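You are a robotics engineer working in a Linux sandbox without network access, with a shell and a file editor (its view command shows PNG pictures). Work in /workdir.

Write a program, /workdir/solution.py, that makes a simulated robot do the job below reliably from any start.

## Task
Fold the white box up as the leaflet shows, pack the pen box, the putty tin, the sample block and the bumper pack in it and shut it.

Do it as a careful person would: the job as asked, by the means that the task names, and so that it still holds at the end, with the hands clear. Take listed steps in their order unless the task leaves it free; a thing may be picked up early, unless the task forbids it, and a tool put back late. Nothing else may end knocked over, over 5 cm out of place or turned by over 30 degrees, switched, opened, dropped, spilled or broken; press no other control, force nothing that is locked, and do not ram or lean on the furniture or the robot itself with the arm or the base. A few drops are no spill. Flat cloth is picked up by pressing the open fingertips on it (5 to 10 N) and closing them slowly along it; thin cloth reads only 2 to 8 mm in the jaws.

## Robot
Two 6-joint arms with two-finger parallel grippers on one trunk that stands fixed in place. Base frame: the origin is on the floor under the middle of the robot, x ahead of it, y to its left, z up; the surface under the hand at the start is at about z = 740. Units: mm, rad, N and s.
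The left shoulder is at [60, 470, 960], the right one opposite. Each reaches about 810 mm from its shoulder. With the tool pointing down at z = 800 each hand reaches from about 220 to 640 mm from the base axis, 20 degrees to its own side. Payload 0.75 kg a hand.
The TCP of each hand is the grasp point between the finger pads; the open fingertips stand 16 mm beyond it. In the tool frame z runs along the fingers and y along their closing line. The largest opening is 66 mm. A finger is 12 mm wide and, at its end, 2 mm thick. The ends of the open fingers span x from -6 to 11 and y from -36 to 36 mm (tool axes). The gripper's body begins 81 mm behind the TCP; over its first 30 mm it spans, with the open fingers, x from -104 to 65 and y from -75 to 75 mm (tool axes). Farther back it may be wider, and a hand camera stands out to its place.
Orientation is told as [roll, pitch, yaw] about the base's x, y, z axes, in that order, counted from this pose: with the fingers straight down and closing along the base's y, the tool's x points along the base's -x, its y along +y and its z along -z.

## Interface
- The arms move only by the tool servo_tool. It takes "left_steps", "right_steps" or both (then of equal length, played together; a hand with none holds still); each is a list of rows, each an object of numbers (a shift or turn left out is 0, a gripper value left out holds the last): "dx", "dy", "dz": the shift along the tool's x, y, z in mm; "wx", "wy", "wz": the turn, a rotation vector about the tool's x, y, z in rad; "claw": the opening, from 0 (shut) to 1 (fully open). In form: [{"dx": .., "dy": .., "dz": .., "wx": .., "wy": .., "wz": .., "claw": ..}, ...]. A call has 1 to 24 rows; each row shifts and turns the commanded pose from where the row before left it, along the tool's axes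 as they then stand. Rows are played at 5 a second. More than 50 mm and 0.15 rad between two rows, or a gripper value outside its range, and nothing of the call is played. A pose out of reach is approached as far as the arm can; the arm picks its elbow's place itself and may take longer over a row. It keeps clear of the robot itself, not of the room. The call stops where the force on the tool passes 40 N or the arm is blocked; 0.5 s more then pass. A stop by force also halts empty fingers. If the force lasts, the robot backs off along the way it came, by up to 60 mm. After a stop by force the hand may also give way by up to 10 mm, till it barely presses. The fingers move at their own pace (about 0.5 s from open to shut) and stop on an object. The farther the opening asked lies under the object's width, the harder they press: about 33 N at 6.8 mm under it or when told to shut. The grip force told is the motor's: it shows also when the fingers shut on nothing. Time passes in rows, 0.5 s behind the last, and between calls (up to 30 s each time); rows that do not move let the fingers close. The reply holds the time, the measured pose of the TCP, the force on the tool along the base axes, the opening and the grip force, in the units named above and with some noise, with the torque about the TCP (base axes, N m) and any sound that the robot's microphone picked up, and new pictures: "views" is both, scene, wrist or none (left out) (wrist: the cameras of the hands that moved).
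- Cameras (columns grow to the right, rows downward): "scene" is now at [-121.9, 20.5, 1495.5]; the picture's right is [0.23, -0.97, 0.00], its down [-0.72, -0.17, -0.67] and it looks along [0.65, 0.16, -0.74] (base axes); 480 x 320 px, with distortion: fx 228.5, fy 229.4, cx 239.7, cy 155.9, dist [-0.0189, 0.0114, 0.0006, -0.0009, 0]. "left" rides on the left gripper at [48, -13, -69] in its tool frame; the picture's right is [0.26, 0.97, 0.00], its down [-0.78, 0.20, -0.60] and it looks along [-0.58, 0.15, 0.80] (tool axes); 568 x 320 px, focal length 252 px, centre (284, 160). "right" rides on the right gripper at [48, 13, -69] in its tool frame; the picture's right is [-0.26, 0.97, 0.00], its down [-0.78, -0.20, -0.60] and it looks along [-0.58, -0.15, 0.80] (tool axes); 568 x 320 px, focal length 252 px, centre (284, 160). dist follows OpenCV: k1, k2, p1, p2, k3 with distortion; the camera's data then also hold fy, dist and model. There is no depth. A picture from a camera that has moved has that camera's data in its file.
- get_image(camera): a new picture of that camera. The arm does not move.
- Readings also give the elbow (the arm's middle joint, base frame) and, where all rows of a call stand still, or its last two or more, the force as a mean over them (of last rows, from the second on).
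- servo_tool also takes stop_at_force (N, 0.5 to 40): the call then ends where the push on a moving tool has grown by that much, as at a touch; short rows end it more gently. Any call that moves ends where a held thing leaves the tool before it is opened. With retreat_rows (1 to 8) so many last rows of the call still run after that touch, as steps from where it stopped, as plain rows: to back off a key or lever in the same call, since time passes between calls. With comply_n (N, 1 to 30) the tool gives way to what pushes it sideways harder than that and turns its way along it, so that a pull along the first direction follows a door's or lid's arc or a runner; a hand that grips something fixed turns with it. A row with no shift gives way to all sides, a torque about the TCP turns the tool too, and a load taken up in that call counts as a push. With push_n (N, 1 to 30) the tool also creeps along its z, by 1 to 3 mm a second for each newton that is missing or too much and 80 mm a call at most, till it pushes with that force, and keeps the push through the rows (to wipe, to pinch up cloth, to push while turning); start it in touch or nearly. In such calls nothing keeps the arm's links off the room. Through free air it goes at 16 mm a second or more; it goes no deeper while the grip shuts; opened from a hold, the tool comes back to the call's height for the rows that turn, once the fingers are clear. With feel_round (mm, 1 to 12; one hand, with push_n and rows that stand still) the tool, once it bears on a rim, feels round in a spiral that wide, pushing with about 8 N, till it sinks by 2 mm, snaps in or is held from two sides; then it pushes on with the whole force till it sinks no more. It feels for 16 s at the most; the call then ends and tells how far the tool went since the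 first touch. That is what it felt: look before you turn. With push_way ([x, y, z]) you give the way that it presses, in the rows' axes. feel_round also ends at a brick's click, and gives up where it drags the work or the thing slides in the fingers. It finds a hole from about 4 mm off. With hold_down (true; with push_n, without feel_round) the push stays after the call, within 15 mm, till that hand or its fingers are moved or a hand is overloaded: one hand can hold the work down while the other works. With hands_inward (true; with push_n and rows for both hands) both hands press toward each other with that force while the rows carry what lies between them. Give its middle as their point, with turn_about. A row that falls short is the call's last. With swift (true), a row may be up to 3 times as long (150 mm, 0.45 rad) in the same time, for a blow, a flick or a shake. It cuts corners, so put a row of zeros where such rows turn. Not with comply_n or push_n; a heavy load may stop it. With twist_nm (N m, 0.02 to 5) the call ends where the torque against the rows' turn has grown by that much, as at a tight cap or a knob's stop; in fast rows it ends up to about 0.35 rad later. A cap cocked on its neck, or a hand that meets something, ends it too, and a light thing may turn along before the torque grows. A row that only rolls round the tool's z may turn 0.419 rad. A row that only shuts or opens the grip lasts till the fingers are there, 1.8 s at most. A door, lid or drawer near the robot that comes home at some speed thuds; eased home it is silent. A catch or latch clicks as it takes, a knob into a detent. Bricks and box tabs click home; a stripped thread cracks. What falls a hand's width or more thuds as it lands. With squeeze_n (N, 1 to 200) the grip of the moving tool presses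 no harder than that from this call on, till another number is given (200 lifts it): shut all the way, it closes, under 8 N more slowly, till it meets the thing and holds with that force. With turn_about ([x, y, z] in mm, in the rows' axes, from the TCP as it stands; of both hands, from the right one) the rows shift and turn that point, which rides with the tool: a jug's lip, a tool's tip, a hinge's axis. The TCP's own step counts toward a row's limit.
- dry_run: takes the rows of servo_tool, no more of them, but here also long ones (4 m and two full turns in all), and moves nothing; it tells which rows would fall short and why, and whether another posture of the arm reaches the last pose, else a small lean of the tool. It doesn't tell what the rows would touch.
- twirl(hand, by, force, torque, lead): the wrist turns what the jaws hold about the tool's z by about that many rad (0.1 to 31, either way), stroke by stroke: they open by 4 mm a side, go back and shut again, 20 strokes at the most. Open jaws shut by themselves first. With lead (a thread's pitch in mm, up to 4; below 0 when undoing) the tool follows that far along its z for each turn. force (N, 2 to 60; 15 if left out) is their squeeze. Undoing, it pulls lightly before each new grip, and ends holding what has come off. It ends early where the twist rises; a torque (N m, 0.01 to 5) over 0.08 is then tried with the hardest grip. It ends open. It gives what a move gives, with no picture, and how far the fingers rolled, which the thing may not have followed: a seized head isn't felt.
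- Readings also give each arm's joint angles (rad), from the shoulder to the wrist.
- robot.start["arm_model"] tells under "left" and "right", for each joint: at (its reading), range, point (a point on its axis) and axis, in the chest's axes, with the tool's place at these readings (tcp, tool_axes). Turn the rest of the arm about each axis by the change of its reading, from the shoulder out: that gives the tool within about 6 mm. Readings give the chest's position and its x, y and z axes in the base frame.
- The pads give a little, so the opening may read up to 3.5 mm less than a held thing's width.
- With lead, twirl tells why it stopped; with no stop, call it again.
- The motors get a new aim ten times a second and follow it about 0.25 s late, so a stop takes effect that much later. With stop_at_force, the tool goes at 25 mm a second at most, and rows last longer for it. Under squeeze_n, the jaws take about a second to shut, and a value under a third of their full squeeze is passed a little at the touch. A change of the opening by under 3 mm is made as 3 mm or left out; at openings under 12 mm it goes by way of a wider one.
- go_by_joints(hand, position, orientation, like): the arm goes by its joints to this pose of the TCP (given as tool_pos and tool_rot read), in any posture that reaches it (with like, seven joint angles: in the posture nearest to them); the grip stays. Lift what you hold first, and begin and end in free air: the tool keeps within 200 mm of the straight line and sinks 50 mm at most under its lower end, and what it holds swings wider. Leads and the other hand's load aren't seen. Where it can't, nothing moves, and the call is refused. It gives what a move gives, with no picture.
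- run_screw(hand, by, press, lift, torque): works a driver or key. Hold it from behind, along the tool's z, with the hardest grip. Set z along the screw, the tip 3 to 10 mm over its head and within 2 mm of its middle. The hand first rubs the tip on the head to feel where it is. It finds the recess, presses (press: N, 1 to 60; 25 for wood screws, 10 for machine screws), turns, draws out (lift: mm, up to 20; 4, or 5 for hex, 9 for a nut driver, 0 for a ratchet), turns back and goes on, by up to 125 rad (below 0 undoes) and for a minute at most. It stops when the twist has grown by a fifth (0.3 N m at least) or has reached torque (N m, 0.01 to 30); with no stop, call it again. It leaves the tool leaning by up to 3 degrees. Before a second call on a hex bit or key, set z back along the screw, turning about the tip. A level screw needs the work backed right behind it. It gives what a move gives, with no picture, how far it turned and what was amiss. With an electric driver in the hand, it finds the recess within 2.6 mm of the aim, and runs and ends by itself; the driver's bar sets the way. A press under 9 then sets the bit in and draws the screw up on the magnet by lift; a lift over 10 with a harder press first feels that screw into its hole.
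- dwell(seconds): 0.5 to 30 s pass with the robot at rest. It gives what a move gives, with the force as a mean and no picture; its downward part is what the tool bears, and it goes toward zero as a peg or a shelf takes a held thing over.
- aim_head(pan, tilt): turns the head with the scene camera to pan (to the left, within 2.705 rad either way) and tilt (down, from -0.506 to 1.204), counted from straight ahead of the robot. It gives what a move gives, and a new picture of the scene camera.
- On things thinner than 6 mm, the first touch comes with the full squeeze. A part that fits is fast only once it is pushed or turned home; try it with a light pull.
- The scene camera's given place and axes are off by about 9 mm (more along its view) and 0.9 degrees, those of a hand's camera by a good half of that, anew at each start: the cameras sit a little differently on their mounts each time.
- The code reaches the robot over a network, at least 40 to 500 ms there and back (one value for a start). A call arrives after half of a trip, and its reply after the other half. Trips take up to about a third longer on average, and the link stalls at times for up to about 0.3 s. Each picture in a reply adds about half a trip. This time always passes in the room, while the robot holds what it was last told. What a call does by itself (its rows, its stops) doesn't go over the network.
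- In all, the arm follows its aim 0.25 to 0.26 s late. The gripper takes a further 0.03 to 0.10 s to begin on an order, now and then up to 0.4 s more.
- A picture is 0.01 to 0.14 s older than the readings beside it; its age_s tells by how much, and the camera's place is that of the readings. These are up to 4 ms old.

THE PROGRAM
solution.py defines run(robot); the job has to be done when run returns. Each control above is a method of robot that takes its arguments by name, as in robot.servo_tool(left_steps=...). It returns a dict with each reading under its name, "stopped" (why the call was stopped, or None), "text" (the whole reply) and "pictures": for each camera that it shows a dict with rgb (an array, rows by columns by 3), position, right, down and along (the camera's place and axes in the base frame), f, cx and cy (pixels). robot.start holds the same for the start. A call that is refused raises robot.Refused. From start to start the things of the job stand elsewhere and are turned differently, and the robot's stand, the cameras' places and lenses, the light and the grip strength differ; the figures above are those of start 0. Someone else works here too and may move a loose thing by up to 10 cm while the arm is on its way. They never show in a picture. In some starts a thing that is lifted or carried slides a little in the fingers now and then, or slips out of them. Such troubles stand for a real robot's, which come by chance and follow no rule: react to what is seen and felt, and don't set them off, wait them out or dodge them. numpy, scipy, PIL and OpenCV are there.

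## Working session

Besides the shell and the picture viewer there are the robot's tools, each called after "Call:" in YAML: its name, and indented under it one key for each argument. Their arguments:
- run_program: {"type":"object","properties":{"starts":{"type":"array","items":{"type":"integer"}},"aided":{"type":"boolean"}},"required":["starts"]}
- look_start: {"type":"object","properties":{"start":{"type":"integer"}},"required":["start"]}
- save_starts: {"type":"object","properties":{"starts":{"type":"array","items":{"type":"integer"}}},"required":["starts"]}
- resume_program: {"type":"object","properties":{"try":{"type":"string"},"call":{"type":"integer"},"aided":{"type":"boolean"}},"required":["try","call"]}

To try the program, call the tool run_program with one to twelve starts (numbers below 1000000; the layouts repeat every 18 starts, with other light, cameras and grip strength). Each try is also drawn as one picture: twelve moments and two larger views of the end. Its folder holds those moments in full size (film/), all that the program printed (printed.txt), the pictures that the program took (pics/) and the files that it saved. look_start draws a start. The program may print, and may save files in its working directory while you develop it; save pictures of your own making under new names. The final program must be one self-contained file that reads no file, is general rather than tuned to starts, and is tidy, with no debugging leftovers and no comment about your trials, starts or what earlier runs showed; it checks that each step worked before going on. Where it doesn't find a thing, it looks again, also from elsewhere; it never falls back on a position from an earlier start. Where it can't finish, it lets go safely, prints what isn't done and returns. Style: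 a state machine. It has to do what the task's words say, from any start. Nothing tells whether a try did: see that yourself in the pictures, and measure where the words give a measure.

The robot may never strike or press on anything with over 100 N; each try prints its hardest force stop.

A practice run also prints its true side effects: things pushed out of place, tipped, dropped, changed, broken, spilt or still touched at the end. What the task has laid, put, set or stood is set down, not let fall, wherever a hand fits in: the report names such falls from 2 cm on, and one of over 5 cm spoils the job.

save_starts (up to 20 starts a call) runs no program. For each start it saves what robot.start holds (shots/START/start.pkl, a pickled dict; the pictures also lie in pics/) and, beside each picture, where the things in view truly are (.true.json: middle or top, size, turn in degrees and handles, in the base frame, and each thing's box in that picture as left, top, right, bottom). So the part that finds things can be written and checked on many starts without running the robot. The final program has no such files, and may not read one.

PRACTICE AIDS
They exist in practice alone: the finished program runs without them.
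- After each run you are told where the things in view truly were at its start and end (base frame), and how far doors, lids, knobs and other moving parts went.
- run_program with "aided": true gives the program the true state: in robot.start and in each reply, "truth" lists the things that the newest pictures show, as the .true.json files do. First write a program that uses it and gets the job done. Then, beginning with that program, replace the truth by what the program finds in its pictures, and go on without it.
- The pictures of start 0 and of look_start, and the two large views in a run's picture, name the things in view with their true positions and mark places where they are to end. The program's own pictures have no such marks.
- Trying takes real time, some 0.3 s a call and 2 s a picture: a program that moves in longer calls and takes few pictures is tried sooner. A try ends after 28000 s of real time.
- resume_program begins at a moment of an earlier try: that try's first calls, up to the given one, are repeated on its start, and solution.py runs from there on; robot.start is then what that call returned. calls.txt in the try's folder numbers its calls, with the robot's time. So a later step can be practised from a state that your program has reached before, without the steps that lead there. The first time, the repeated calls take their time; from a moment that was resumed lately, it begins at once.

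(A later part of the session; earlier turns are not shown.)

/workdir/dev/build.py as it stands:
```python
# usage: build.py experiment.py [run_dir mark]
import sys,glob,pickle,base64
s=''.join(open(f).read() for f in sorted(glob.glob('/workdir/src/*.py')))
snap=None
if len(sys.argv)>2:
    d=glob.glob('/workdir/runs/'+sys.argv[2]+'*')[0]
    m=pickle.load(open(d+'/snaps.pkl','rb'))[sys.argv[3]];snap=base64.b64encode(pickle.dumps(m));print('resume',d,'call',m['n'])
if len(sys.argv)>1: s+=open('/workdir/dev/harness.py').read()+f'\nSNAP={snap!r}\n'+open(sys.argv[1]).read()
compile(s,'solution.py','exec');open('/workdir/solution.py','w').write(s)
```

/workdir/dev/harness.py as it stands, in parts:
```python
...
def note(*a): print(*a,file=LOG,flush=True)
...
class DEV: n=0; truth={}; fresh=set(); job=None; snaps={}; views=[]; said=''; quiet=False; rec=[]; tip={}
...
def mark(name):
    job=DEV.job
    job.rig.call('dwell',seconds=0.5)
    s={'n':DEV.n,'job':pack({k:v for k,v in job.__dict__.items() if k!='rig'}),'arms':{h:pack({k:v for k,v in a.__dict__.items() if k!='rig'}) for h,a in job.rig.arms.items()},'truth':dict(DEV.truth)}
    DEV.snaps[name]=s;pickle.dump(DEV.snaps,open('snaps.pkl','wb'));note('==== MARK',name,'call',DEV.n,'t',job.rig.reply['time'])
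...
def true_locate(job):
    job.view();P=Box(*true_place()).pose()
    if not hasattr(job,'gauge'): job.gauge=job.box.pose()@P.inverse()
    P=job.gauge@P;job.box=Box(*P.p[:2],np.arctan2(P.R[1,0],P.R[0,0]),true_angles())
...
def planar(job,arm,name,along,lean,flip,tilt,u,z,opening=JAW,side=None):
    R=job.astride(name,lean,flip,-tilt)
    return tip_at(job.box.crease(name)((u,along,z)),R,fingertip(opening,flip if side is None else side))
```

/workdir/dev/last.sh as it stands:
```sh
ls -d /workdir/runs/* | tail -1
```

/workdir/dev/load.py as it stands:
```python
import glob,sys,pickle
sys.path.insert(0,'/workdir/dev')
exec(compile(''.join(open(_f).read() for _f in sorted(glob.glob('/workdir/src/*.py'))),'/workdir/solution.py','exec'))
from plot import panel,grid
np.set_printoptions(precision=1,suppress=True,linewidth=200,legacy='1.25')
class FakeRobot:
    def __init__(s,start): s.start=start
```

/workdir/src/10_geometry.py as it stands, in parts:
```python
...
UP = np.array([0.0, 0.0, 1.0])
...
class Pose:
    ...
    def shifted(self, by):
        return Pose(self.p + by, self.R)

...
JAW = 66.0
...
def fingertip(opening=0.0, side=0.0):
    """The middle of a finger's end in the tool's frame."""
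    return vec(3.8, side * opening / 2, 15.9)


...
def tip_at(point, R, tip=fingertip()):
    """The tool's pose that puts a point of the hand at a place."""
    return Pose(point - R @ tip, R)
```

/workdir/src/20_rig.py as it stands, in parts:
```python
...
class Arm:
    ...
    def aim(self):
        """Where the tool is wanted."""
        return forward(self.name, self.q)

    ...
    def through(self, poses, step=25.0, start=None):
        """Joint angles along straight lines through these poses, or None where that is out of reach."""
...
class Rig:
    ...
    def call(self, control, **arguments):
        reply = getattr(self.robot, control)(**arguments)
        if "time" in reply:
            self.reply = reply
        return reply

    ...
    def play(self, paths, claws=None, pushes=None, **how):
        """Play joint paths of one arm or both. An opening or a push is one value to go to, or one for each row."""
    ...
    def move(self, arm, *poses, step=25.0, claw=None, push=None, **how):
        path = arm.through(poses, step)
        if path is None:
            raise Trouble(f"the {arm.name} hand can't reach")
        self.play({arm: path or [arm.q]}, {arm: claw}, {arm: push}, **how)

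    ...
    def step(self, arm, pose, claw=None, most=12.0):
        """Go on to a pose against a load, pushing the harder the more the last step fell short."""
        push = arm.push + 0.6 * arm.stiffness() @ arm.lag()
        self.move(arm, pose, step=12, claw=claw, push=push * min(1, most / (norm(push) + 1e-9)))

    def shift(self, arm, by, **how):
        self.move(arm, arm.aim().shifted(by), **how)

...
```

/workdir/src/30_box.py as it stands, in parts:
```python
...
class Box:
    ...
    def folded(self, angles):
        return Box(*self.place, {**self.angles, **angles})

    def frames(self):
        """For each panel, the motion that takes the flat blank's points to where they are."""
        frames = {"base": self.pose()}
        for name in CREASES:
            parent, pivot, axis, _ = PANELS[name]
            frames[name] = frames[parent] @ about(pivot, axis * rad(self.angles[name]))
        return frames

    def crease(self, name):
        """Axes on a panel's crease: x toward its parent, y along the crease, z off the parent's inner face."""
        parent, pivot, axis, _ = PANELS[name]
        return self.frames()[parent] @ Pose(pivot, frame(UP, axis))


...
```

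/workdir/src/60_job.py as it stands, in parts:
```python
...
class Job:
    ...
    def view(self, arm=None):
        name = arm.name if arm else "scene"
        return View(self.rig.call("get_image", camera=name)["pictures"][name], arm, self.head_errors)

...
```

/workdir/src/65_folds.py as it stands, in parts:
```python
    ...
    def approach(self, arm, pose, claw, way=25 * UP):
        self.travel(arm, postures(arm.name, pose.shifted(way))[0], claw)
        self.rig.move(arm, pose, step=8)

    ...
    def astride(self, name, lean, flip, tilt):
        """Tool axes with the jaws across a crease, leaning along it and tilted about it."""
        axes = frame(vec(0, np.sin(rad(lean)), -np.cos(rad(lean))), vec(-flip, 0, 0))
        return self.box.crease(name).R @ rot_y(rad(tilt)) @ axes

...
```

```bash
cd /workdir && cat > dev/e.py <<'EOF'
def experiment(job):
    rig,L,R=job.rig,job.left,job.right
    C=job.box.crease('front');inward=C.R[:,0];flip=-1
    def at(lean,front,rim,inner,r,tilt,opening,side,off=-1.5):
        F=job.box.folded({'front':front,'rim':rim,'inner':inner}).frames()['inner']
        return tip_at(F((0,-152.3-r,off)),job.astride('front',lean,flip,-tilt),fingertip(opening,side))
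    rig.move(R,R.aim().shifted(8*UP),push=1.5*inward+1.5*UP)
    rig.move(R,at(0,15,7,6,30,42,66,flip,-6),at(0,35,8,6,22,38,66,flip),step=10)
    O=np.linspace(66,0,9)[1:]
    rig.play({R:R.through([at(0,35,8,6,22,40,max(o,3),flip) for o in O]+[at(0,35,8,6,22,40,3,flip)]*2)},{R:list(O/JAW)+[0,0]},squeeze_n=200)
    DEV.tip['right']=fingertip()
    for f,a,i,hold in [(50,10,10,0),(65,10,10,0),(80,10,10,0),(90,10,12,4),(80,12,35,0),(65,12,60,0),(50,14,75,0),(35,14,90,4),(50,8,58,0)]:
        rig.step(R,at(-np.interp(f+a+i,(50,130),(0,20)),f,a,i,22,90-f-a-i,0,0,0),most=5);note('   ',f,a,i,R.push@C.R)
        if hold: rig.call('dwell',seconds=hold)
    rig.play({R:[R.q]*3},{R:0.45},{R:0*UP});rig.shift(R,-40*R.aim().R[:,2]);true_locate(job);job.view(L)
    mark('creased')
    P=lambda u,z,t,o: planar(job,R,'front',0,-10,flip,t,u,z,o)
    job.approach(R,P(-62,36,40,30),30/JAW,20*UP-20*inward)
    for u,z,t,o in [(-50,39,40,30),(-38.8,42,40,30),(-31,42,40,30),(-23.8,42,40,30),(-18,40,40,30),(-12.7,38,40,30),(-9,36,35,29),(-6,34.5,30,28),(-4.5,32,22,26),(-3.4,30,15,23),(-2.5,26,0,17.5)]:
        DEV.tip['right']=fingertip(o,flip);rig.step(R,P(u,z,t,o),o/JAW,14);note('   ',u,z,t,o,R.push@C.R)
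        if u in(-23.8,-12.7,-6,-3.4): job.view(L)
    mark('over')
    for o in (14,10,6,0,0):
        rig.move(R,tip_at(C((max(o,10)/2-2,0,22)),R.aim().R),claw=o/JAW,push=-3*UP)
    job.view(L);job.view(R)
    mark('squeezed')
    rig.play({R:[R.q]*3},{R:0.45},{R:0*UP});rig.shift(R,60*UP);true_locate(job);job.view(L)
    mark('rolled')
EOF
python3 dev/build.py dev/e.py 050 wedged
```

```text
resume /workdir/runs/050_start3 call 135
```

Call:
resume_program:
  try: "050_start3"
  call: 135
  aided: true

```text
start 3: the program ran to its end; ended at 391 s after 37 calls; force stops 0; side effects: kit box is still touched; kit box front is still touched; kit box inner is still touched; picture: runs/054_start3/film.png
truly, at the start (base frame, mm): white box middle [463.0, -21.0, 741.0], turned 3.0 degrees; pen box middle [423.0, 545.0, 750.0], turned 126.0 degrees; white box inside top [463.0, -20.0, 743.0], turned 3.0 degrees; putty tin middle [298.0, 387.0, 750.0], turned 30.0 degrees; sample block middle [692.0, -318.0, 749.0], turned 151.0 degrees; bumper pack middle [443.0, -331.0, 750.0], turned -142.0 degrees; white box left front ear middle [354.0, -150.0, 741.0], turned to -0.0 degrees (shut 90.0, open 0.0); white box left side middle [347.0, -28.0, 741.0], turned to 0.0 degrees (shut 90.0, open 0.0); white box front wall middle [470.0, -142.0, 741.0], turned to -0.0 degrees (shut 90.0, open 0.0); white box wall top middle [471.0, -170.0, 741.0], turned to -0.0 degrees (shut 90.0, open 0.0); white box inner wall middle [473.0, -198.0, 741.0], turned to 0.0 degrees (shut 90.0, open 0.0); white box left lid wing middle [343.0, 213.0, 741.0], turned to 0.0 degrees (shut 90.0, open 0.0); white box left back ear middle [340.0, 93.0, 741.0], turned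 to 0.0 degrees (shut 90.0, open 0.0); white box lid middle [449.0, 216.0, 741.0], turned to 0.0 degrees (shut 90.0, open 0.0); white box back wall middle [456.0, 100.0, 741.0], turned to -0.0 degrees (shut 90.0, open 0.0); white box right front ear middle [586.0, -137.0, 741.0], turned to -0.0 degrees (shut 90.0, open 0.0)
truly, at the end (base frame, mm): white box middle [419.0, -43.0, 741.0], turned 1.0 degrees; pen box middle [423.0, 545.0, 750.0], turned 126.0 degrees; white box inside top [419.0, -41.0, 743.0], turned 1.0 degrees; putty tin middle [298.0, 387.0, 750.0], turned 30.0 degrees; sample block middle [692.0, -318.0, 749.0], turned 151.0 degrees; bumper pack middle [443.0, -331.0, 750.0], turned -142.0 degrees; white box inner wall middle [421.0, -143.0, 774.0], turned to 154.4 degrees (shut 90.0, open 0.0); white box front wall middle [421.0, -148.0, 765.0], turned to 71.3 degrees (shut 90.0, open 0.0); white box wall top middle [421.0, -156.0, 791.0], turned to 11.7 degrees (shut 90.0, open 0.0); white box back wall middle [416.0, 78.0, 742.0], turned to 0.0 degrees (shut 90.0, open 0.0); white box left front ear middle [338.0, -121.0, 775.0], turned to 124.8 degrees (shut 90.0, open 0.0); white box right front ear middle [503.0, -118.0, 775.0], turned to 124.7 degrees (shut 90.0, open 0.0); white box left side middle [315.0, -45.0, 763.0], turned to 61.0 degrees (shut 90.0, open 0.0); white box right back ear middle [519.0, 80.0, 763.0], turned to 0.0 degrees (shut 90.0, open 0.0); white box right side middle [522.0, -41.0, 763.0], turned to 60.6 degrees (shut 90.0, open 0.0); white box lid middle [413.0, 194.0, 742.0], turned to -0.0 degrees (shut 90.0, open 0.0)
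truly, parts that move: white box left front ear turns from 90 (shut) to 0 (open) degrees: -0 at the start, -0 to 166.8 on the way, 124.8 at the end; white box left side turns from 90 (shut) to 0 (open) degrees: 0 at the start, 0 to 66.2 on the way, 61 at the end; white box front wall turns from 90 (shut) to 0 (open) degrees: -0 at the start, -0 to 110.4 on the way, 71.3 at the end; white box wall top turns from 90 (shut) to 0 (open) degrees: -0 at the start, -0 to 17.4 on the way, 11.7 at the end; white box inner wall turns from 90 (shut) to 0 (open) degrees: 0 at the start, 0 to 154.4 on the way, 154.4 at the end; white box left lid wing turns from 90 (shut) to 0 (open) degrees: 0 at the start, 0 to 0 on the way, 0 at the end; white box left back ear turns from 90 (shut) to 0 (open) degrees: 0 at the start, 0 to 0 on the way, 0 at the end; white box lid turns from 90 (shut) to 0 (open) degrees: 0 at the start, 0 to 0 on the way, -0 at the end
```

```bash
cd /workdir && cat $(dev/last.sh)/log.txt
```

```text
136 R2 [ -2.8 -162.5 32.2] e[-0.1 1.7 0.3] F[ 0 -2 -3] o65.9 g1   [421 -44 741 y2 t0] s-=64 s+=66 fe-=71 fe+=74 front=7 rim=4 inner=3
137 R6 [ 1.2 -133. 67.7] e[ 1.2 -1.8 -1. ] F[-1 -2 -2] o66.0 g1   [421 -44 741 y2 t0] s-=64 s+=66 fe-=71 fe+=74 front=32 rim=9 inner=8
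138 R10 [ -0.4 -153.1 50.8] e[-0.4 2.9 1.5] F[1 0 1] o2.0 g25   [421 -44 741 y2 t0] s-=64 s+=66 fe-=71 fe+=74 front=37 rim=6 inner=6
139 R8 [ -0.6 -137.9 63.1] e[-0.6 1. -1. ] F[ 1 -1 -4] o2.0 g24   [420 -44 741 y2 t0] s-=64 s+=66 fe-=71 fe+=74 front=49 rim=10 inner=10
    50 10 10 [0.7 0.2 1.1]
140 R6 [ 0.3 -121. 73.1] e[ 0.3 -0.1 0.2] F[-1 -2 -2] o2.0 g25   [420 -44 742 y1 t0] s-=64 s+=65 fe-=76 fe+=76 front=63 rim=10 inner=10
    65 10 10 [-0.1  0.9  2.4]
141 R6 [ -0.2 -102. 77.2] e[-0.2 -0.8 0.5] F[-2 -4 -2] o2.0 g25   [420 -44 741 y1 t0] s-=64 s+=63 fe-=84 fe+=83 front=78 rim=10 inner=10
    80 10 10 [-0.2  1.   2.3]
142 R5 [ 0.5 -86.6 77.1] e[0.5 0.5 1. ] F[ 0 -3 1] o2.0 g25   [420 -44 741 y1 t0] s-=64 s+=63 fe-=92 fe+=92 front=89 rim=11 inner=11
    90 10 12 [0.4 0.4 1.6]
143 dwell   [420 -43 741 y1 t0] s-=64 s+=63 fe-=93 fe+=93 front=89 rim=11 inner=11
144 R6 [ 0.7 -89.4 74.4] e[0.7 2.1 1.8] F[-1 -4 0] o2.2 g25   [420 -43 741 y1 t0] s-=64 s+=63 fe-=85 fe+=85 front=80 rim=14 inner=29
    80 12 35 [-0.2  0.8  1.5]
145 R4 [ 0.7 -100.4 67.7] e[0.7 2.3 1.6] F[-2 -4 -1] o2.2 g25   [420 -43 742 y1 t0] s-=64 s+=63 fe-=77 fe+=77 front=65 rim=14 inner=55
    65 12 60 [-1.   1.4  1. ]
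146 R2 [ 0.3 -112.5 59.4] e[0.3 1.9 1.3] F[3 5 2] o2.2 g25   [420 -43 741 y1 t0] s-=64 s+=63 fe-=72 fe+=74 front=50 rim=13 inner=73
    50 14 75 [-1.9  2.2  0.6]
147 R2 [ -0. -121.1 50.1] e[-0. 3.4 2.4] F[ 8 10 -2] o2.2 g25   [420 -43 741 y1 t0] s-=64 s+=63 fe-=72 fe+=74 front=36 rim=11 inner=88
    35 14 90 [-2.6  2.6  0.2]
148 dwell   [419 -44 741 y1 t0] s-=64 s+=63 fe-=72 fe+=74 front=36 rim=10 inner=90
149 R9 [ -1.8 -124.2 59.8] e[-1.8 -2.2 -3.2] F[ 5 6 -4] o2.0 g25   [419 -44 741 y1 t0] s-=64 s+=63 fe-=72 fe+=74 front=45 rim=4 inner=66
    50 8 58 [-3.1  2.4 -1.1]
150 R3 [ -0.2 -122.3 63.3] e[-0.2 -0.4 0.3] F[ 0 -1 -2] o30.0 g0   [419 -44 741 y1 t0] s-=64 s+=63 fe-=72 fe+=74 front=45 inner=51
151 R2 [ -12.3 -104.6 97.3] e[-0.9 0.6 -0.3] F[-1 0 -2] o30.0 g0   [419 -44 741 y1 t0] s-=64 s+=63 fe-=72 fe+=74 front=46 inner=51
154 dwell   [419 -43 741 y1 t0] s-=64 s+=63 fe-=72 fe+=74 front=46 inner=51
==== MARK creased call 154 t 365.8
155 R24 [ 6.6 -162.3 88.1] e[-0.4 0.4 0.7] F[1 1 1] o30.0 g0   
156 R2 [ -0.2 -166.6 65.2] e[-0.3 0.4 -0.4] F[1 0 2] o30.0 g0   [419 -43 741 y1 t0] s-=64 s+=63 fe-=71 fe+=74 front=46 inner=51
157 R4 [ -0.5 -148.1 44.3] e[-0.5 -1.1 -1.3] F[-2 -1 1] o30.0 g0   
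158 R2 [ 0.8 -148.1 37.8] e[ 0.8 -1.6 -1.2] F[-2 -3 0] o29.9 g0   [419 -43 741 y1 t0] s-=64 s+=63 fe-=72 fe+=74 front=57 inner=51
    -50 39 40 30 [ 0.2 -0.1  0.6]
159 R1 [ 1.1 -138.4 41. ] e[ 1.3 -3.1 -1.1] F[ 0 -2 0] o29.9 g0   [419 -43 741 y1 t0] s-=64 s+=63 fe-=78 fe+=78 front=67 inner=51
    -38.8 42 40 30 [0.1 0.5 1.6]
160 R1 [ 1.3 -127.7 43.4] e[ 1.4 -0.2 1.4] F[-3 -3 2] o29.9 g0   [419 -43 741 y1 t0] s-=64 s+=63 fe-=83 fe+=82 front=76 inner=51
    -31 42 40 30 [1.1 0.3 1.6]
161 R1 [ 0.7 -121.4 43.8] e[ 0.7 -1.1 1.8] F[-2 -3 3] o29.9 g0   [419 -43 741 y1 t0] s-=64 s+=63 fe-=86 fe+=87 front=81 rim=2 inner=51
    -23.8 42 40 30 [1.3 0.3 0.8]
163 R1 [ 1.4 -113. 42.8] e[1.4 1.5 2.8] F[-3 -3 5] o30.2 g1   [419 -43 741 y1 t0] s-=64 s+=63 fe-=97 fe+=97 front=89 rim=2 inner=51
    -18 40 40 30 [ 3.  -1.2 -1.5]
164 R1 [ 1.8 -106. 42.6] e[1.9 3.1 4.8] F[-3 -4 8] o30.5 g1   [419 -43 741 y1 t0] s-=66 s+=64 fe-=106 fe+=107 front=95 rim=2 inner=51
    -12.7 38 40 30 [ 2.9 -1.1 -2.8]
166 R2 [ 1.6 -99.5 42.5] e[1.7 5.8 6.7] F[-4 -4 12] o28.9 g2   [419 -43 741 y1 t0] s-=66 s+=67 fe-=120 fe+=120 front=100 rim=6 inner=56
    -9 36 35 29 [ 2.4 -0.8 -4.7]
167 R2 [ 2.1 -98.1 43.2] e[2.2 4.2 8.9] F[-6 -7 19] o29.0 g3   [419 -43 741 y1 t0] s-=66 s+=66 fe-=131 fe+=128 front=102 rim=8 inner=56
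    -6 34.5 30 28 [ 1.1 -0.4 -7.2]
168 get_image   [419 -43 741 y1 t0] s-=66 s+=66 fe-=131 fe+=128 front=103 rim=8 inner=56
169 R3 [ 1.9 -92. 42.8] e[ 1.9 8.9 11.1] F[-7 -4 21] o27.4 g4   [419 -43 741 y1 t0] s-=66 s+=66 fe-=153 fe+=153 front=108 rim=12 inner=66
    -4.5 32 22 26 [  2.6  -2.5 -13.3]
170 R3 [ 2. -88.1 44.9] e[ 1.9 11.7 15.3] F[-9 -6 26] o24.4 g2   [419 -43 741 y1 t0] s-=63 s+=63 fe-=156 fe+=156 front=110 rim=12 inner=66
    -3.4 30 15 23 [  1.8  -2.7 -13.6]
171 get_image   [419 -43 741 y1 t0] s-=62 s+=61 fe-=167 fe+=167 front=110 rim=17 inner=97
172 R6 [ -2.1 -104.4 17.7] e[-2. -5.5 -6.8] F[0 1 1] o15.8 g2 POSTURE[0.7 0.6 1.7 0. 0.6 0.7] [ 0.8 0.6 1.6 -0.2 0.8 0.9] stopped in row 2 (right hand): the held thing left the tool; the commanded pose is no  [419 -43 741 y1 t0] s-=61 s+=61 fe-=125 fe+=125 front=71 rim=12 inner=154
olution.py", line 1083, in run
    try: experiment(job)
         ~~~~~~~~~~^^^^^
  File "solution.py", line 1110, in experiment
    DEV.tip['right']=fingertip(o,flip);rig.step(R,P(u,z,t,o),o/JAW,14);note('   ',u,z,t,o,R.push@C.R)
                                       ~~~~~~~~^^^^^^^^^^^^^^^^^^^^^^^
  File "solution.py", line 348, in step
    self.move(arm, pose, step=12, claw=claw, push=push * min(1, most / (norm(push) + 1e-9)))
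    ~~~~~~~~~^^^^^^^^^^^^^^^^^^^^^^^^^^^^^^^^^^^^^^^^^^^^^^^^^^^^^^^^^^^^^^^^^^^^^^^^^^^^^^^
  File "solution.py", line 328, in move
    self.play({arm: path or [arm.q]}, {arm: claw}, {arm: push}, **how)
    ~~~~~~~~~^^^^^^^^^^^^^^^^^^^^^^^^^^^^^^^^^^^^^^^^^^^^^^^^^^^^^^^^^
  File "solution.py", line 322, in play
    raise Stopped(stopped)
<run_path>.Stopped: stopped in row 2 (right hand): the held thing left the tool; the commanded pose is now the measured one
```

```bash
cd /workdir/dev && python3 show.py - 2 1 153 162 165 168
```

```text
(no output)
```

View /workdir/pics/a.png

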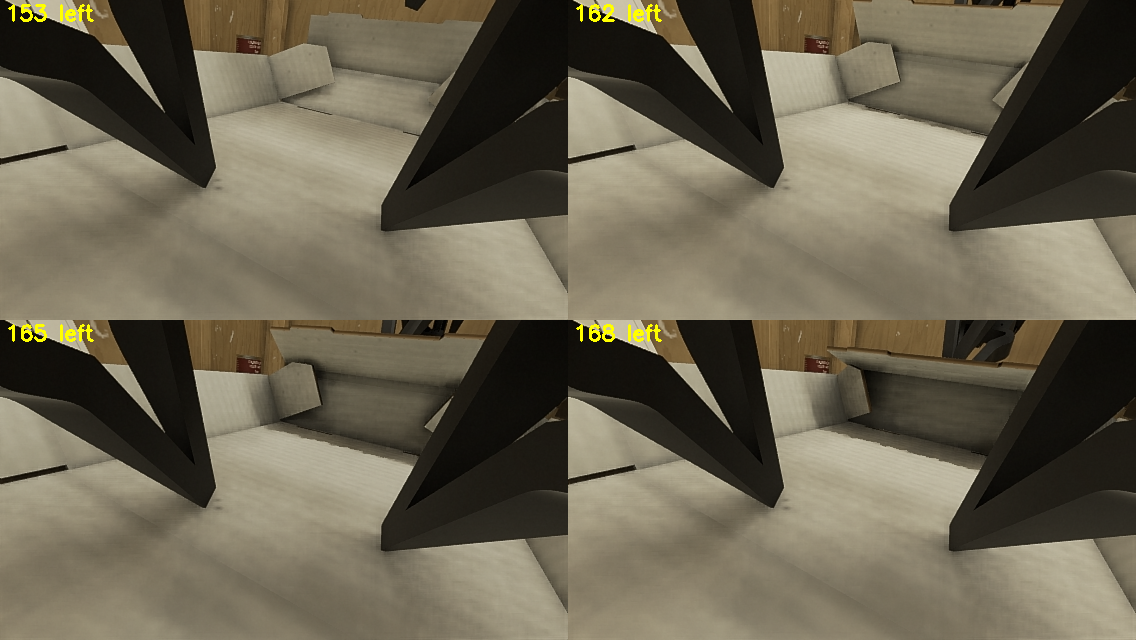

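```bash
cd /workdir
cat > dev/e.py <<'EOF'
def experiment(job):
    rig,L,R=job.rig,job.left,job.right
    C=job.box.crease('front');inward=C.R[:,0];flip=-1
    def at(lean,front,rim,inner,r,tilt,opening,side,off=-1.5):
        F=job.box.folded({'front':front,'rim':rim,'inner':inner}).frames()['inner']
        return tip_at(F((0,-152.3-r,off)),job.astride('front',lean,flip,-tilt),fingertip(opening,side))
    rig.move(R,R.aim().shifted(8*UP),push=1.5*inward+1.5*UP)
    rig.move(R,at(0,15,7,6,30,42,66,flip,-6),at(0,30,8,6,22,42,66,flip),step=10)
    O=np.linspace(66,0,9)[1:]
    rig.play({R:R.through([at(0,30,8,6,22,45,max(o,3),flip) for o in O]+[at(0,30,8,6,22,45,3,flip)]*2)},{R:list(O/JAW)+[0,0]},squeeze_n=200)
    DEV.tip['right']=fingertip()
    rig.move(R,push=5*inward-1*UP)
    for f,a,i,hold in [(22,22,8,0),(14,40,8,0),(8,60,8,0),(6,80,6,0),(4,100,6,0),(3,115,6,0),(3,129,6,6),(15,85,2,0),(30,70,2,0)]:
        rig.step(R,at(-np.interp(f+a+i,(50,130),(0,15)),f,a,i,22,90-f-a-i,0,0,0),most=8 if a>f*4 or i>5 else 3);note('   ',f,a,i,R.push@C.R)
        if hold: rig.call('dwell',seconds=hold)
    rig.play({R:[R.q]*3},{R:0.45},{R:0*UP});rig.shift(R,-40*R.aim().R[:,2]);true_locate(job);job.view(L)
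    mark('creased')
EOF
python3 dev/build.py dev/e.py 050 wedged
```

```text
resume /workdir/runs/050_start3 call 135
```

Call:
resume_program:
  try: "050_start3"
  call: 135
  aided: true

```text
start 3: the program ran to its end; ended at 365 s after 19 calls; force stops 0; side effects: kit box is still touched; picture: runs/055_start3/film.png
truly, at the start (base frame, mm): white box middle [463.0, -21.0, 741.0], turned 3.0 degrees; pen box middle [423.0, 545.0, 750.0], turned 126.0 degrees; white box inside top [463.0, -20.0, 743.0], turned 3.0 degrees; putty tin middle [298.0, 387.0, 750.0], turned 30.0 degrees; sample block middle [692.0, -318.0, 749.0], turned 151.0 degrees; bumper pack middle [443.0, -331.0, 750.0], turned -142.0 degrees; white box left front ear middle [354.0, -150.0, 741.0], turned to -0.0 degrees (shut 90.0, open 0.0); white box left side middle [347.0, -28.0, 741.0], turned to 0.0 degrees (shut 90.0, open 0.0); white box front wall middle [470.0, -142.0, 741.0], turned to -0.0 degrees (shut 90.0, open 0.0); white box wall top middle [471.0, -170.0, 741.0], turned to -0.0 degrees (shut 90.0, open 0.0); white box inner wall middle [473.0, -198.0, 741.0], turned to 0.0 degrees (shut 90.0, open 0.0); white box left lid wing middle [343.0, 213.0, 741.0], turned to 0.0 degrees (shut 90.0, open 0.0); white box left back ear middle [340.0, 93.0, 741.0], turned to 0.0 degrees (shut 90.0, open 0.0); white box lid middle [449.0, 216.0, 741.0], turned to 0.0 degrees (shut 90.0, open 0.0); white box back wall middle [456.0, 100.0, 741.0], turned to -0.0 degrees (shut 90.0, open 0.0); white box right front ear middle [586.0, -137.0, 741.0], turned to -0.0 degrees (shut 90.0, open 0.0)
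truly, at the end (base frame, mm): white box middle [421.0, -42.0, 741.0], turned 2.0 degrees; pen box middle [423.0, 545.0, 750.0], turned 126.0 degrees; white box inside top [421.0, -40.0, 743.0], turned 2.0 degrees; putty tin middle [298.0, 387.0, 750.0], turned 30.0 degrees; sample block middle [692.0, -318.0, 749.0], turned 151.0 degrees; bumper pack middle [443.0, -331.0, 750.0], turned -142.0 degrees; white box back wall middle [417.0, 80.0, 741.0], turned to 0.0 degrees (shut 90.0, open 0.0); white box inner wall middle [425.0, -195.0, 780.0], turned to 67.3 degrees (shut 90.0, open 0.0); white box wall top middle [425.0, -189.0, 755.0], turned to 1.4 degrees (shut 90.0, open 0.0); white box front wall middle [424.0, -162.0, 748.0], turned to 14.8 degrees (shut 90.0, open 0.0); white box left front ear middle [347.0, -146.0, 776.0], turned to 71.4 degrees (shut 90.0, open 0.0); white box right front ear middle [500.0, -141.0, 775.0], turned to 73.7 degrees (shut 90.0, open 0.0); white box left side middle [319.0, -45.0, 764.0], turned to 64.3 degrees (shut 90.0, open 0.0); white box right back ear middle [518.0, 82.0, 764.0], turned to 0.0 degrees (shut 90.0, open 0.0); white box right side middle [522.0, -38.0, 764.0], turned to 66.1 degrees (shut 90.0, open 0.0); white box lid middle [414.0, 196.0, 741.0], turned to -0.0 degrees (shut 90.0, open 0.0)
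truly, parts that move: white box left front ear turns from 90 (shut) to 0 (open) degrees: -0 at the start, -0 to 71.4 on the way, 71.4 at the end; white box left side turns from 90 (shut) to 0 (open) degrees: 0 at the start, 0 to 64.3 on the way, 64.3 at the end; white box front wall turns from 90 (shut) to 0 (open) degrees: -0 at the start, -0 to 31.3 on the way, 14.8 at the end; white box wall top turns from 90 (shut) to 0 (open) degrees: -0 at the start, -0 to 14.7 on the way, 1.4 at the end; white box inner wall turns from 90 (shut) to 0 (open) degrees: 0 at the start, 0 to 118.8 on the way, 67.3 at the end; white box left lid wing turns from 90 (shut) to 0 (open) degrees: 0 at the start, 0 to 0 on the way, 0 at the end; white box left back ear turns from 90 (shut) to 0 (open) degrees: 0 at the start, 0 to 0 on the way, 0 at the end; white box lid turns from 90 (shut) to 0 (open) degrees: 0 at the start, 0 to 0 on the way, -0 at the end
```

```bash
cd /workdir && cat $(dev/last.sh)/log.txt
```

```text
136 R2 [ -3.3 -162.5 32.3] e[-0.6 1.7 0.3] F[-1 -2 -3] o65.9 g1   [421 -44 741 y2 t0] s-=64 s+=66 fe-=71 fe+=74 front=7 rim=4 inner=3
137 R5 [ 0.5 -138.6 63.7] e[ 0.5 -2. -1.3] F[-2 -2 -3] o66.0 g1   [421 -44 741 y2 t0] s-=64 s+=66 fe-=71 fe+=74 front=27 rim=9 inner=8
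138 R10 [ -0. -157.6 45.4] e[-0. 2.5 1.5] F[0 1 0] o2.0 g25   [421 -44 741 y2 t0] s-=64 s+=66 fe-=71 fe+=74 front=31 rim=6 inner=6
139 R1 [ 0.2 -157.5 45.6] e[0.2 2.6 1.6] F[ 4 -4 3] o2.0 g25   
140 R3 [ -0.6 -157.3 43.8] e[-0.6 3.1 3.4] F[-1 -3 1] o2.0 g24   [420 -44 741 y2 t0] s-=64 s+=66 fe-=71 fe+=74 front=27 rim=11 inner=12
    22 22 8 [ 4.1  0.4 -1.4]
141 R4 [ -0.5 -157.4 38.3] e[-0.5 1. 1.6] F[-2 -4 2] o2.2 g25   [420 -44 741 y2 t0] s-=64 s+=66 fe-=71 fe+=74 front=18 rim=15 inner=27
    14 40 8 [ 4.2 -0.5 -3.9]
142 R6 [ -0.3 -154.1 33. ] e[-0.3 -1.2 -1.4] F[-2 -6 5] o2.0 g25   [420 -44 741 y2 t0] s-=64 s+=66 fe-=71 fe+=74 front=11 rim=15 inner=50
    8 60 8 [ 4.6 -1.4 -5.6]
143 R6 [ 0.3 -147.6 32.6] e[ 0.3 -2.6 -1.2] F[-4 -8 6] o2.0 g25   [420 -43 741 y2 t0] s-=64 s+=66 fe-=71 fe+=74 front=10 rim=14 inner=69
    6 80 6 [ 4.6 -1.2 -4.7]
144 R7 [ 0.2 -140.8 28.9] e[ 0.2 -4.5 -1.7] F[ -5 -10 5] o2.0 g25   [420 -43 741 y2 t0] s-=64 s+=66 fe-=71 fe+=74 front=8 rim=12 inner=92
    4 100 6 [ 5.1 -1.2 -4.2]
145 R6 [ 0.7 -135.3 25.6] e[ 0.7 -5.3 -1.2] F[ -6 -13 6] o2.0 g24   [420 -43 741 y2 t0] s-=64 s+=66 fe-=71 fe+=74 front=6 rim=12 inner=108
    3 115 6 [ 6.2 -1.6 -3.8]
146 R6 [ 1.7 -132.4 22.8] e[ 1.7 -7.7 0.5] F[ -6 -14 5] o2.0 g25   [420 -43 741 y2 t0] s-=64 s+=66 fe-=71 fe+=74 front=7 rim=11 inner=118
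    3 129 6 [ 6.9 -2.  -3.4]
147 dwell   [421 -42 741 y2 t0] s-=64 s+=66 fe-=71 fe+=74 front=7 rim=10 inner=119
148 R14 [ 1.6 -141.4 39.6] e[ 1.6 -3.2 -1.2] F[ 3 -3 -1] o2.2 g25   [421 -42 741 y2 t0] s-=64 s+=66 fe-=71 fe+=74 front=19 rim=3 inner=78
    15 85 2 [ 6.8 -2.4 -3.5]
149 R2 [ 2. -137.6 50.2] e[ 2. -4.4 -2.4] F[-1 -1 -4] o2.0 g25   [421 -42 741 y2 t0] s-=64 s+=66 fe-=71 fe+=74 front=30 rim=2 inner=66
    30 70 2 [ 2.7 -0.7 -1. ]
150 R3 [ 0.9 -137.8 52.1] e[ 0.9 -4.5 -0.6] F[ 4 3 -2] o30.0 g0   [421 -42 741 y2 t0] s-=64 s+=66 fe-=71 fe+=74 front=16 rim=2 inner=67
151 R2 [ -5.6 -132.2 91. ] e[ 1.2 -7.1 -0.2] F[-1 -1 -4] o30.0 g0   [421 -42 741 y2 t0] s-=64 s+=66 fe-=71 fe+=74 front=15 inner=67
==== MARK creased call 154 t 364.7
```

```bash
cd /workdir
cat > dev/e.py <<'EOF'
def experiment(job):
    rig,L,R=job.rig,job.left,job.right
    C=job.box.crease('front');inward=C.R[:,0];flip=-1
    def at(lean,front,rim,inner,r,tilt,opening,side,off=-1.5):
        F=job.box.folded({'front':front,'rim':rim,'inner':inner}).frames()['inner']
        return tip_at(F((0,-152.3-r,off)),job.astride('front',lean,flip,-tilt),fingertip(opening,side))
    job.approach(R,at(-10,15,2,67,30,35,0,0,-12),0.0,30*UP-10*inward)
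    for f,i,t in [(14,85,35),(12,105,30),(10,125,20),(8,140,10),(5,152,5),(2,163,0)]:
        rig.step(R,at(-10,f,10,i,30,t,0,0,-2.5),most=6);note('   ',f,i,R.push@C.R)
    rig.call('dwell',seconds=6)
    rig.move(R,at(-10,8,5,130,30,10,0,0,-4),at(-10,10,2,85,34,20,0,0,-6),push=0*UP,step=10)
    P=lambda u,z,t,o: planar(job,R,'front',0,-10,flip,t,u,z,o)
    rig.move(R,P(-80,30,45,0),P(-66,2,45,0));true_locate(job);job.view(L)
    mark('hem')
    rig.move(R,P(-66,1,45,10),claw=10/JAW)
    for u,z,t,o in [(-48,2,45,10),(-40,18,45,10),(-31,28,45,10),(-24,34,45,10),(-19,37,45,10),(-15,39,45,10),(-11,40,45,10),(-7,40,45,10),(-4,40,45,10)]:
        DEV.tip['right']=fingertip(o,flip);rig.step(R,P(u-o*.6,z-o*.6 if z>5 else z,t,o),o/JAW,10);note('   ',u,z,t,o,R.push@C.R)
        if u in(-19,-11,-4): job.view(L)
    mark('up')
EOF
python3 dev/build.py dev/e.py 055 creased
```

```text
resume /workdir/runs/055_start3 call 154
```

Call:
resume_program:
  try: "055_start3"
  call: 154
  aided: true

```text
start 3: the program ran to its end; ended at 408 s after 28 calls; force stops 0; side effects: kit box is still touched; kit box inner is still touched; picture: runs/056_start3/film.png
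truly, at the start (base frame, mm): white box middle [463.0, -21.0, 741.0], turned 3.0 degrees; pen box middle [423.0, 545.0, 750.0], turned 126.0 degrees; white box inside top [463.0, -20.0, 743.0], turned 3.0 degrees; putty tin middle [298.0, 387.0, 750.0], turned 30.0 degrees; sample block middle [692.0, -318.0, 749.0], turned 151.0 degrees; bumper pack middle [443.0, -331.0, 750.0], turned -142.0 degrees; white box left front ear middle [354.0, -150.0, 741.0], turned to -0.0 degrees (shut 90.0, open 0.0); white box left side middle [347.0, -28.0, 741.0], turned to 0.0 degrees (shut 90.0, open 0.0); white box front wall middle [470.0, -142.0, 741.0], turned to -0.0 degrees (shut 90.0, open 0.0); white box wall top middle [471.0, -170.0, 741.0], turned to -0.0 degrees (shut 90.0, open 0.0); white box inner wall middle [473.0, -198.0, 741.0], turned to 0.0 degrees (shut 90.0, open 0.0); white box left lid wing middle [343.0, 213.0, 741.0], turned to 0.0 degrees (shut 90.0, open 0.0); white box left back ear middle [340.0, 93.0, 741.0], turned to 0.0 degrees (shut 90.0, open 0.0); white box lid middle [449.0, 216.0, 741.0], turned to 0.0 degrees (shut 90.0, open 0.0); white box back wall middle [456.0, 100.0, 741.0], turned to -0.0 degrees (shut 90.0, open 0.0); white box right front ear middle [586.0, -137.0, 741.0], turned to -0.0 degrees (shut 90.0, open 0.0)
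truly, at the end (base frame, mm): white box middle [421.0, -41.0, 741.0], turned 2.0 degrees; pen box middle [423.0, 545.0, 750.0], turned 126.0 degrees; white box inside top [421.0, -39.0, 743.0], turned 2.0 degrees; putty tin middle [298.0, 387.0, 750.0], turned 30.0 degrees; sample block middle [692.0, -318.0, 749.0], turned 151.0 degrees; bumper pack middle [443.0, -298.0, 750.0], turned -139.0 degrees; white box inner wall middle [425.0, -172.0, 762.0], turned to 137.8 degrees (shut 90.0, open 0.0); white box front wall middle [424.0, -162.0, 745.0], turned to 8.7 degrees (shut 90.0, open 0.0); white box wall top middle [425.0, -190.0, 750.0], turned to 4.0 degrees (shut 90.0, open 0.0); white box back wall middle [417.0, 80.0, 741.0], turned to 0.0 degrees (shut 90.0, open 0.0); white box right front ear middle [501.0, -138.0, 776.0], turned to 77.7 degrees (shut 90.0, open 0.0); white box left front ear middle [342.0, -144.0, 778.0], turned to 76.4 degrees (shut 90.0, open 0.0); white box left side middle [315.0, -44.0, 762.0], turned to 56.0 degrees (shut 90.0, open 0.0); white box right back ear middle [519.0, 83.0, 763.0], turned to 0.0 degrees (shut 90.0, open 0.0); white box right side middle [523.0, -38.0, 764.0], turned to 63.3 degrees (shut 90.0, open 0.0); white box lid middle [413.0, 196.0, 741.0], turned to -0.0 degrees (shut 90.0, open 0.0)
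truly, parts that move: white box left front ear turns from 90 (shut) to 0 (open) degrees: -0 at the start, -0 to 82.3 on the way, 76.4 at the end; white box left side turns from 90 (shut) to 0 (open) degrees: 0 at the start, 0 to 64.3 on the way, 56 at the end; white box front wall turns from 90 (shut) to 0 (open) degrees: -0 at the start, -0 to 31.3 on the way, 8.7 at the end; white box wall top turns from 90 (shut) to 0 (open) degrees: -0 at the start, -0 to 14.7 on the way, 4 at the end; white box inner wall turns from 90 (shut) to 0 (open) degrees: 0 at the start, 0 to 154.9 on the way, 137.8 at the end; white box left lid wing turns from 90 (shut) to 0 (open) degrees: 0 at the start, 0 to 0 on the way, 0 at the end; white box left back ear turns from 90 (shut) to 0 (open) degrees: 0 at the start, 0 to 0 on the way, 0 at the end; white box lid turns from 90 (shut) to 0 (open) degrees: 0 at the start, 0 to 0 on the way, -0 at the end
```

```bash
cd /workdir && cat $(dev/last.sh)/log.txt; cd dev; python3 show.py - 2 1
```

```text
155 R16 [ 1.9 -178.9 69.5] e[ 1.9 -3.5 -3.7] F[1 0 2] o0.0 g20 POSTURE[ 0.3 0.4 2.1 1.3 0.6 -0.7] [ 0.4 0.4 2.1 1.1 0.6 -0.5]   [421 -41 741 y2 t0] s-=64 s+=66 fe-=71 fe+=74 front=15 inner=67
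156 R4 [ 0.1 -167.6 39.3] e[ 0.1 -2.2 -4. ] F[-2 -1 2] o0.0 g19   
157 R2 [ 1.8 -146.9 43.9] e[ 1.8 -4.1 0.1] F[-2 -3 1] o0.0 g19 POSTURE[ 0.4 0.5 2.1 1.4 0.5 -0.7] [ 0.5 0.5 2. 1.2 0.5 -0.6]   [421 -41 741 y2 t0] s-=64 s+=66 fe-=71 fe+=74 front=17 rim=2 inner=80
    14 85 [-1.1  1.9  3.9]
158 R2 [ 2.1 -137.4 39.2] e[ 2.1 -2.7 1. ] F[-3 -4 2] o0.0 g20 POSTURE[ 0.5 0.5 2. 1.2 0.5 -0.6] [ 0.5 0.5 2. 1. 0.4 -0.3]   [421 -41 741 y2 t0] s-=64 s+=66 fe-=71 fe+=74 front=19 rim=5 inner=100
    12 105 [0.9 0.8 2.4]
159 R4 [ 2.9 -129.7 33.1] e[ 2.9 -1.7 3. ] F[-4 -6 4] o0.0 g20 POSTURE[ 0.6 0.5 1.9 0.7 0.4 -0. ] [0.6 0.5 1.9 0.5 0.4 0.2]   [421 -41 741 y2 t0] s-=64 s+=66 fe-=79 fe+=79 front=18 rim=7 inner=122
    10 125 [2.3 0.2 0.9]
160 R4 [ 2.8 -124.2 25.5] e[2.8 0.4 3. ] F[-4 -5 3] o0.0 g19 POSTURE[0.6 0.5 1.8 0.2 0.5 0.5] [0.7 0.6 1.8 0.1 0.5 0.6]   [421 -41 741 y2 t0] s-=64 s+=66 fe-=82 fe+=82 front=14 rim=8 inner=140
    8 140 [ 3.7 -0.7 -1.9]
161 R2 [ 0.2 -120. 16.8] e[0.2 3.2 1.6] F[-2 -5 4] o0.0 g20   [421 -41 741 y2 t0] s-=64 s+=66 fe-=78 fe+=79 front=8 rim=8 inner=153
    5 152 [ 3.9 -0.6 -3.5]
162 R2 [ 0.4 -121.5 10.5] e[0.4 0.9 2.3] F[-3 -6 6] o0.0 g20   [421 -41 741 y2 t0] s-=64 s+=66 fe-=72 fe+=74 rim=12 inner=155
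    2 163 [ 3.1 -0.2 -3.7]
163 dwell   [421 -41 741 y2 t0] s-=64 s+=66 fe-=72 fe+=74 rim=13 inner=155
164 R10 [ 0.6 -155.6 42.5] e[ 0.6 -2.4 -1.9] F[ 3 2 -3] o0.0 g19 POSTURE[ 0.5 0.4 2. 0.7 0.4 -0.1] [0.5 0.4 2. 0.5 0.5 0.1]   [421 -41 741 y2 t0] s-=55 s+=64 fe-=72 fe+=76 front=4 rim=6 inner=151
165 R7 [ 12.3 -165.4 16.3] e[12.3 -2.9 14.3] F[-13 -9 34] o0.0 g19   [421 -41 741 y2 t0] s-=54 s+=64 fe-=72 fe+=76 front=4 rim=6 inner=150
166 get_image   [421 -41 741 y2 t0] s-=54 s+=63 fe-=72 fe+=76 front=4 rim=6 inner=150
==== MARK hem call 168 t 393.5
169 R1 [ 14.8 -162.6 17. ] e[14.8 -3.7 12.5] F[-2 -4 11] o10.0 g0   
170 R2 [ 16.5 -162.7 10.9] e[ 16.5 -12.5 9.2] F[ -6 -12 28] o10.0 g0   [421 -41 741 y2 t0] s-=54 s+=63 fe-=72 fe+=76 front=4 rim=6 inner=149
    -48 2 45 10 [ 2.1  0.8 -7.4]
171 R2 [ 1.6 -141.2 11.1] e[ 1.6 1.1 -0.7] F[ 1 -3 1] o10.0 g0   [421 -41 741 y2 t0] s-=53 s+=63 fe-=71 fe+=76 front=3 rim=6 inner=149
    -40 18 45 10 [ 4.4  0.1 -9. ]
172 R2 [ -0.6 -135.5 17.5] e[-0.6 -2.2 -4.3] F[ 2 -3 -1] o10.2 g0   [421 -41 741 y2 t0] s-=56 s+=63 fe-=73 fe+=75 front=4 rim=4 inner=137
    -31 28 45 10 [ 2.2  2.6 -6.2]
173 R1 [ -4.9 -126.7 25.5] e[-4.9 -0.5 -2.3] F[ 1 -3 -1] o10.1 g0   [421 -41 741 y2 t0] s-=56 s+=63 fe-=75 fe+=77 front=7 rim=4 inner=137
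    -24 34 45 10 [ 1.3  3.9 -2.9]
174 R1 [ -5.6 -119.5 29.4] e[-5.5 1.7 -1.3] F[ 0 -2 -1] o10.1 g1   [421 -41 741 y2 t0] s-=56 s+=63 fe-=76 fe+=78 front=8 rim=4 inner=138
    -19 37 45 10 [ 3.4  1.1 -4.2]
176 R1 [ -3.1 -115.8 32.1] e[-3.1 1.4 -0.6] F[ 0 -2 -2] o10.0 g0   [421 -41 741 y2 t0] s-=56 s+=63 fe-=76 fe+=78 front=9 rim=4 inner=138
    -15 39 45 10 [ 4.8 -1.6 -5.5]
177 R1 [ -1.4 -112.8 34. ] e[-1.3 0.4 0.3] F[-1 -2 0] o10.0 g0   [421 -41 741 y2 t0] s-=56 s+=63 fe-=77 fe+=78 front=10 rim=4 inner=138
    -11 40 45 10 [ 5.3 -2.8 -6.1]
179 R1 [ -0.7 -108.8 33.1] e[-0.7 0.5 -0.6] F[-4 -3 3] o10.0 g0   [421 -41 741 y2 t0] s-=56 s+=63 fe-=78 fe+=80 front=10 rim=5 inner=140
    -7 40 45 10 [ 6.  -3.9 -7. ]
180 R1 [ -0.1 -106.5 32.7] e[-0. -0.2 -1.1] F[-3 -4 2] o10.0 g0   [421 -41 741 y2 t0] s-=56 s+=63 fe-=78 fe+=80 front=11 rim=5 inner=141
    -4 40 45 10 [ 5.6 -3.7 -6.5]
181 get_image   [421 -41 741 y2 t0] s-=56 s+=63 fe-=76 fe+=78 front=9 rim=4 inner=138
==== MARK up call 182 t 407.9
```

```bash
cd /workdir && cat dev/rec.py; python3 - <<'EOF'
import pickle,numpy as np
np.set_printoptions(precision=3,suppress=True,linewidth=200)
for r in ('055','056'):
    for x in pickle.load(open(f'runs/{r}_start3/rec.pkl','rb')):
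        if 146<=x[0]<=164: print(x[0],x[2],x[3]-x[2])
EOF
sed -n '145,158p' runs/056_start3/calls.txt | cut -c1-200
```

```text
from show import *
d=rundir(sys.argv[1]);a,b=map(int,sys.argv[2:4])
for n,h,qt,qr,F,T,qa,qj,lead in pickle.load(open(d+'/rec.pkl','rb')):
    if a<=n<=b: print(n,h[0],'tip',forward(h,qj)(fingertip()),'e',forward(h,qj)(fingertip())-forward(h,qa)(fingertip()),'cmd-meas',forward(h,qt)(fingertip())-forward(h,qr)(fingertip()),'F',F,'lead',lead.round().astype(int))
146 [ 1.024  1.036  1.047 -0.712  1.578  0.967] [-0.057 -0.046  0.1    0.035 -0.06   0.016]
148 [ 0.822  0.589  1.58  -0.35   0.941  0.882] [-0.051  0.001  0.061  0.038 -0.065 -0.034]
149 [ 0.816  0.574  1.546 -0.345  0.99   0.875] [-0.045  0.002  0.075  0.055 -0.082 -0.042]
150 [ 0.804  0.573  1.565 -0.353  0.995  0.874] [-0.031 -0.002  0.058  0.062 -0.082 -0.043]
151 [ 0.837  0.509  1.517 -0.331  1.094  0.861] [-0.045 -0.012  0.085  0.055 -0.087 -0.035]
155 [ 0.377  0.359  2.08   1.063  0.545 -0.569] [-0.042  0.035  0.018  0.157  0.05  -0.169]
156 [ 0.413  0.448  2.057  1.196  0.495 -0.699] [-0.043  0.034  0.029  0.137  0.058 -0.144]
157 [ 0.472  0.459  2.019  1.183  0.474 -0.626] [-0.05   0.026  0.037  0.156  0.055 -0.17 ]
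158 [ 0.536  0.469  1.973  0.964  0.417 -0.382] [-0.054  0.018  0.045  0.216  0.035 -0.225]
159 [0.629 0.495 1.884 0.434 0.414 0.168] [-0.057  0.002  0.048  0.231 -0.013 -0.234]
160 [0.712 0.544 1.782 0.029 0.522 0.577] [-0.058 -0.01   0.054  0.166 -0.054 -0.163]
161 [ 0.75   0.587  1.726 -0.106  0.594  0.71 ] [-0.048 -0.015  0.056  0.118 -0.067 -0.115]
162 [ 0.781  0.631  1.668 -0.21   0.675  0.809] [-0.05  -0.024  0.062  0.097 -0.073 -0.088]
164 [0.553 0.41  1.956 0.454 0.438 0.093] [-0.036  0.032  0.035  0.228 -0.016 -0.234]
145 345.7 s servo_tool
146 347.8 s servo_tool
147 354.6 s dwell
148 358.2 s servo_tool
149 359.5 s servo_tool
150 361.0 s servo_tool
151 362.2 s servo_tool
152 362.6 s get_image
153 363.1 s get_image
154 364.7 s dwell
155 368.8 s servo_tool
156 370.4 s servo_tool
157 371.7 s servo_tool
158 372.9 s servo_tool
```

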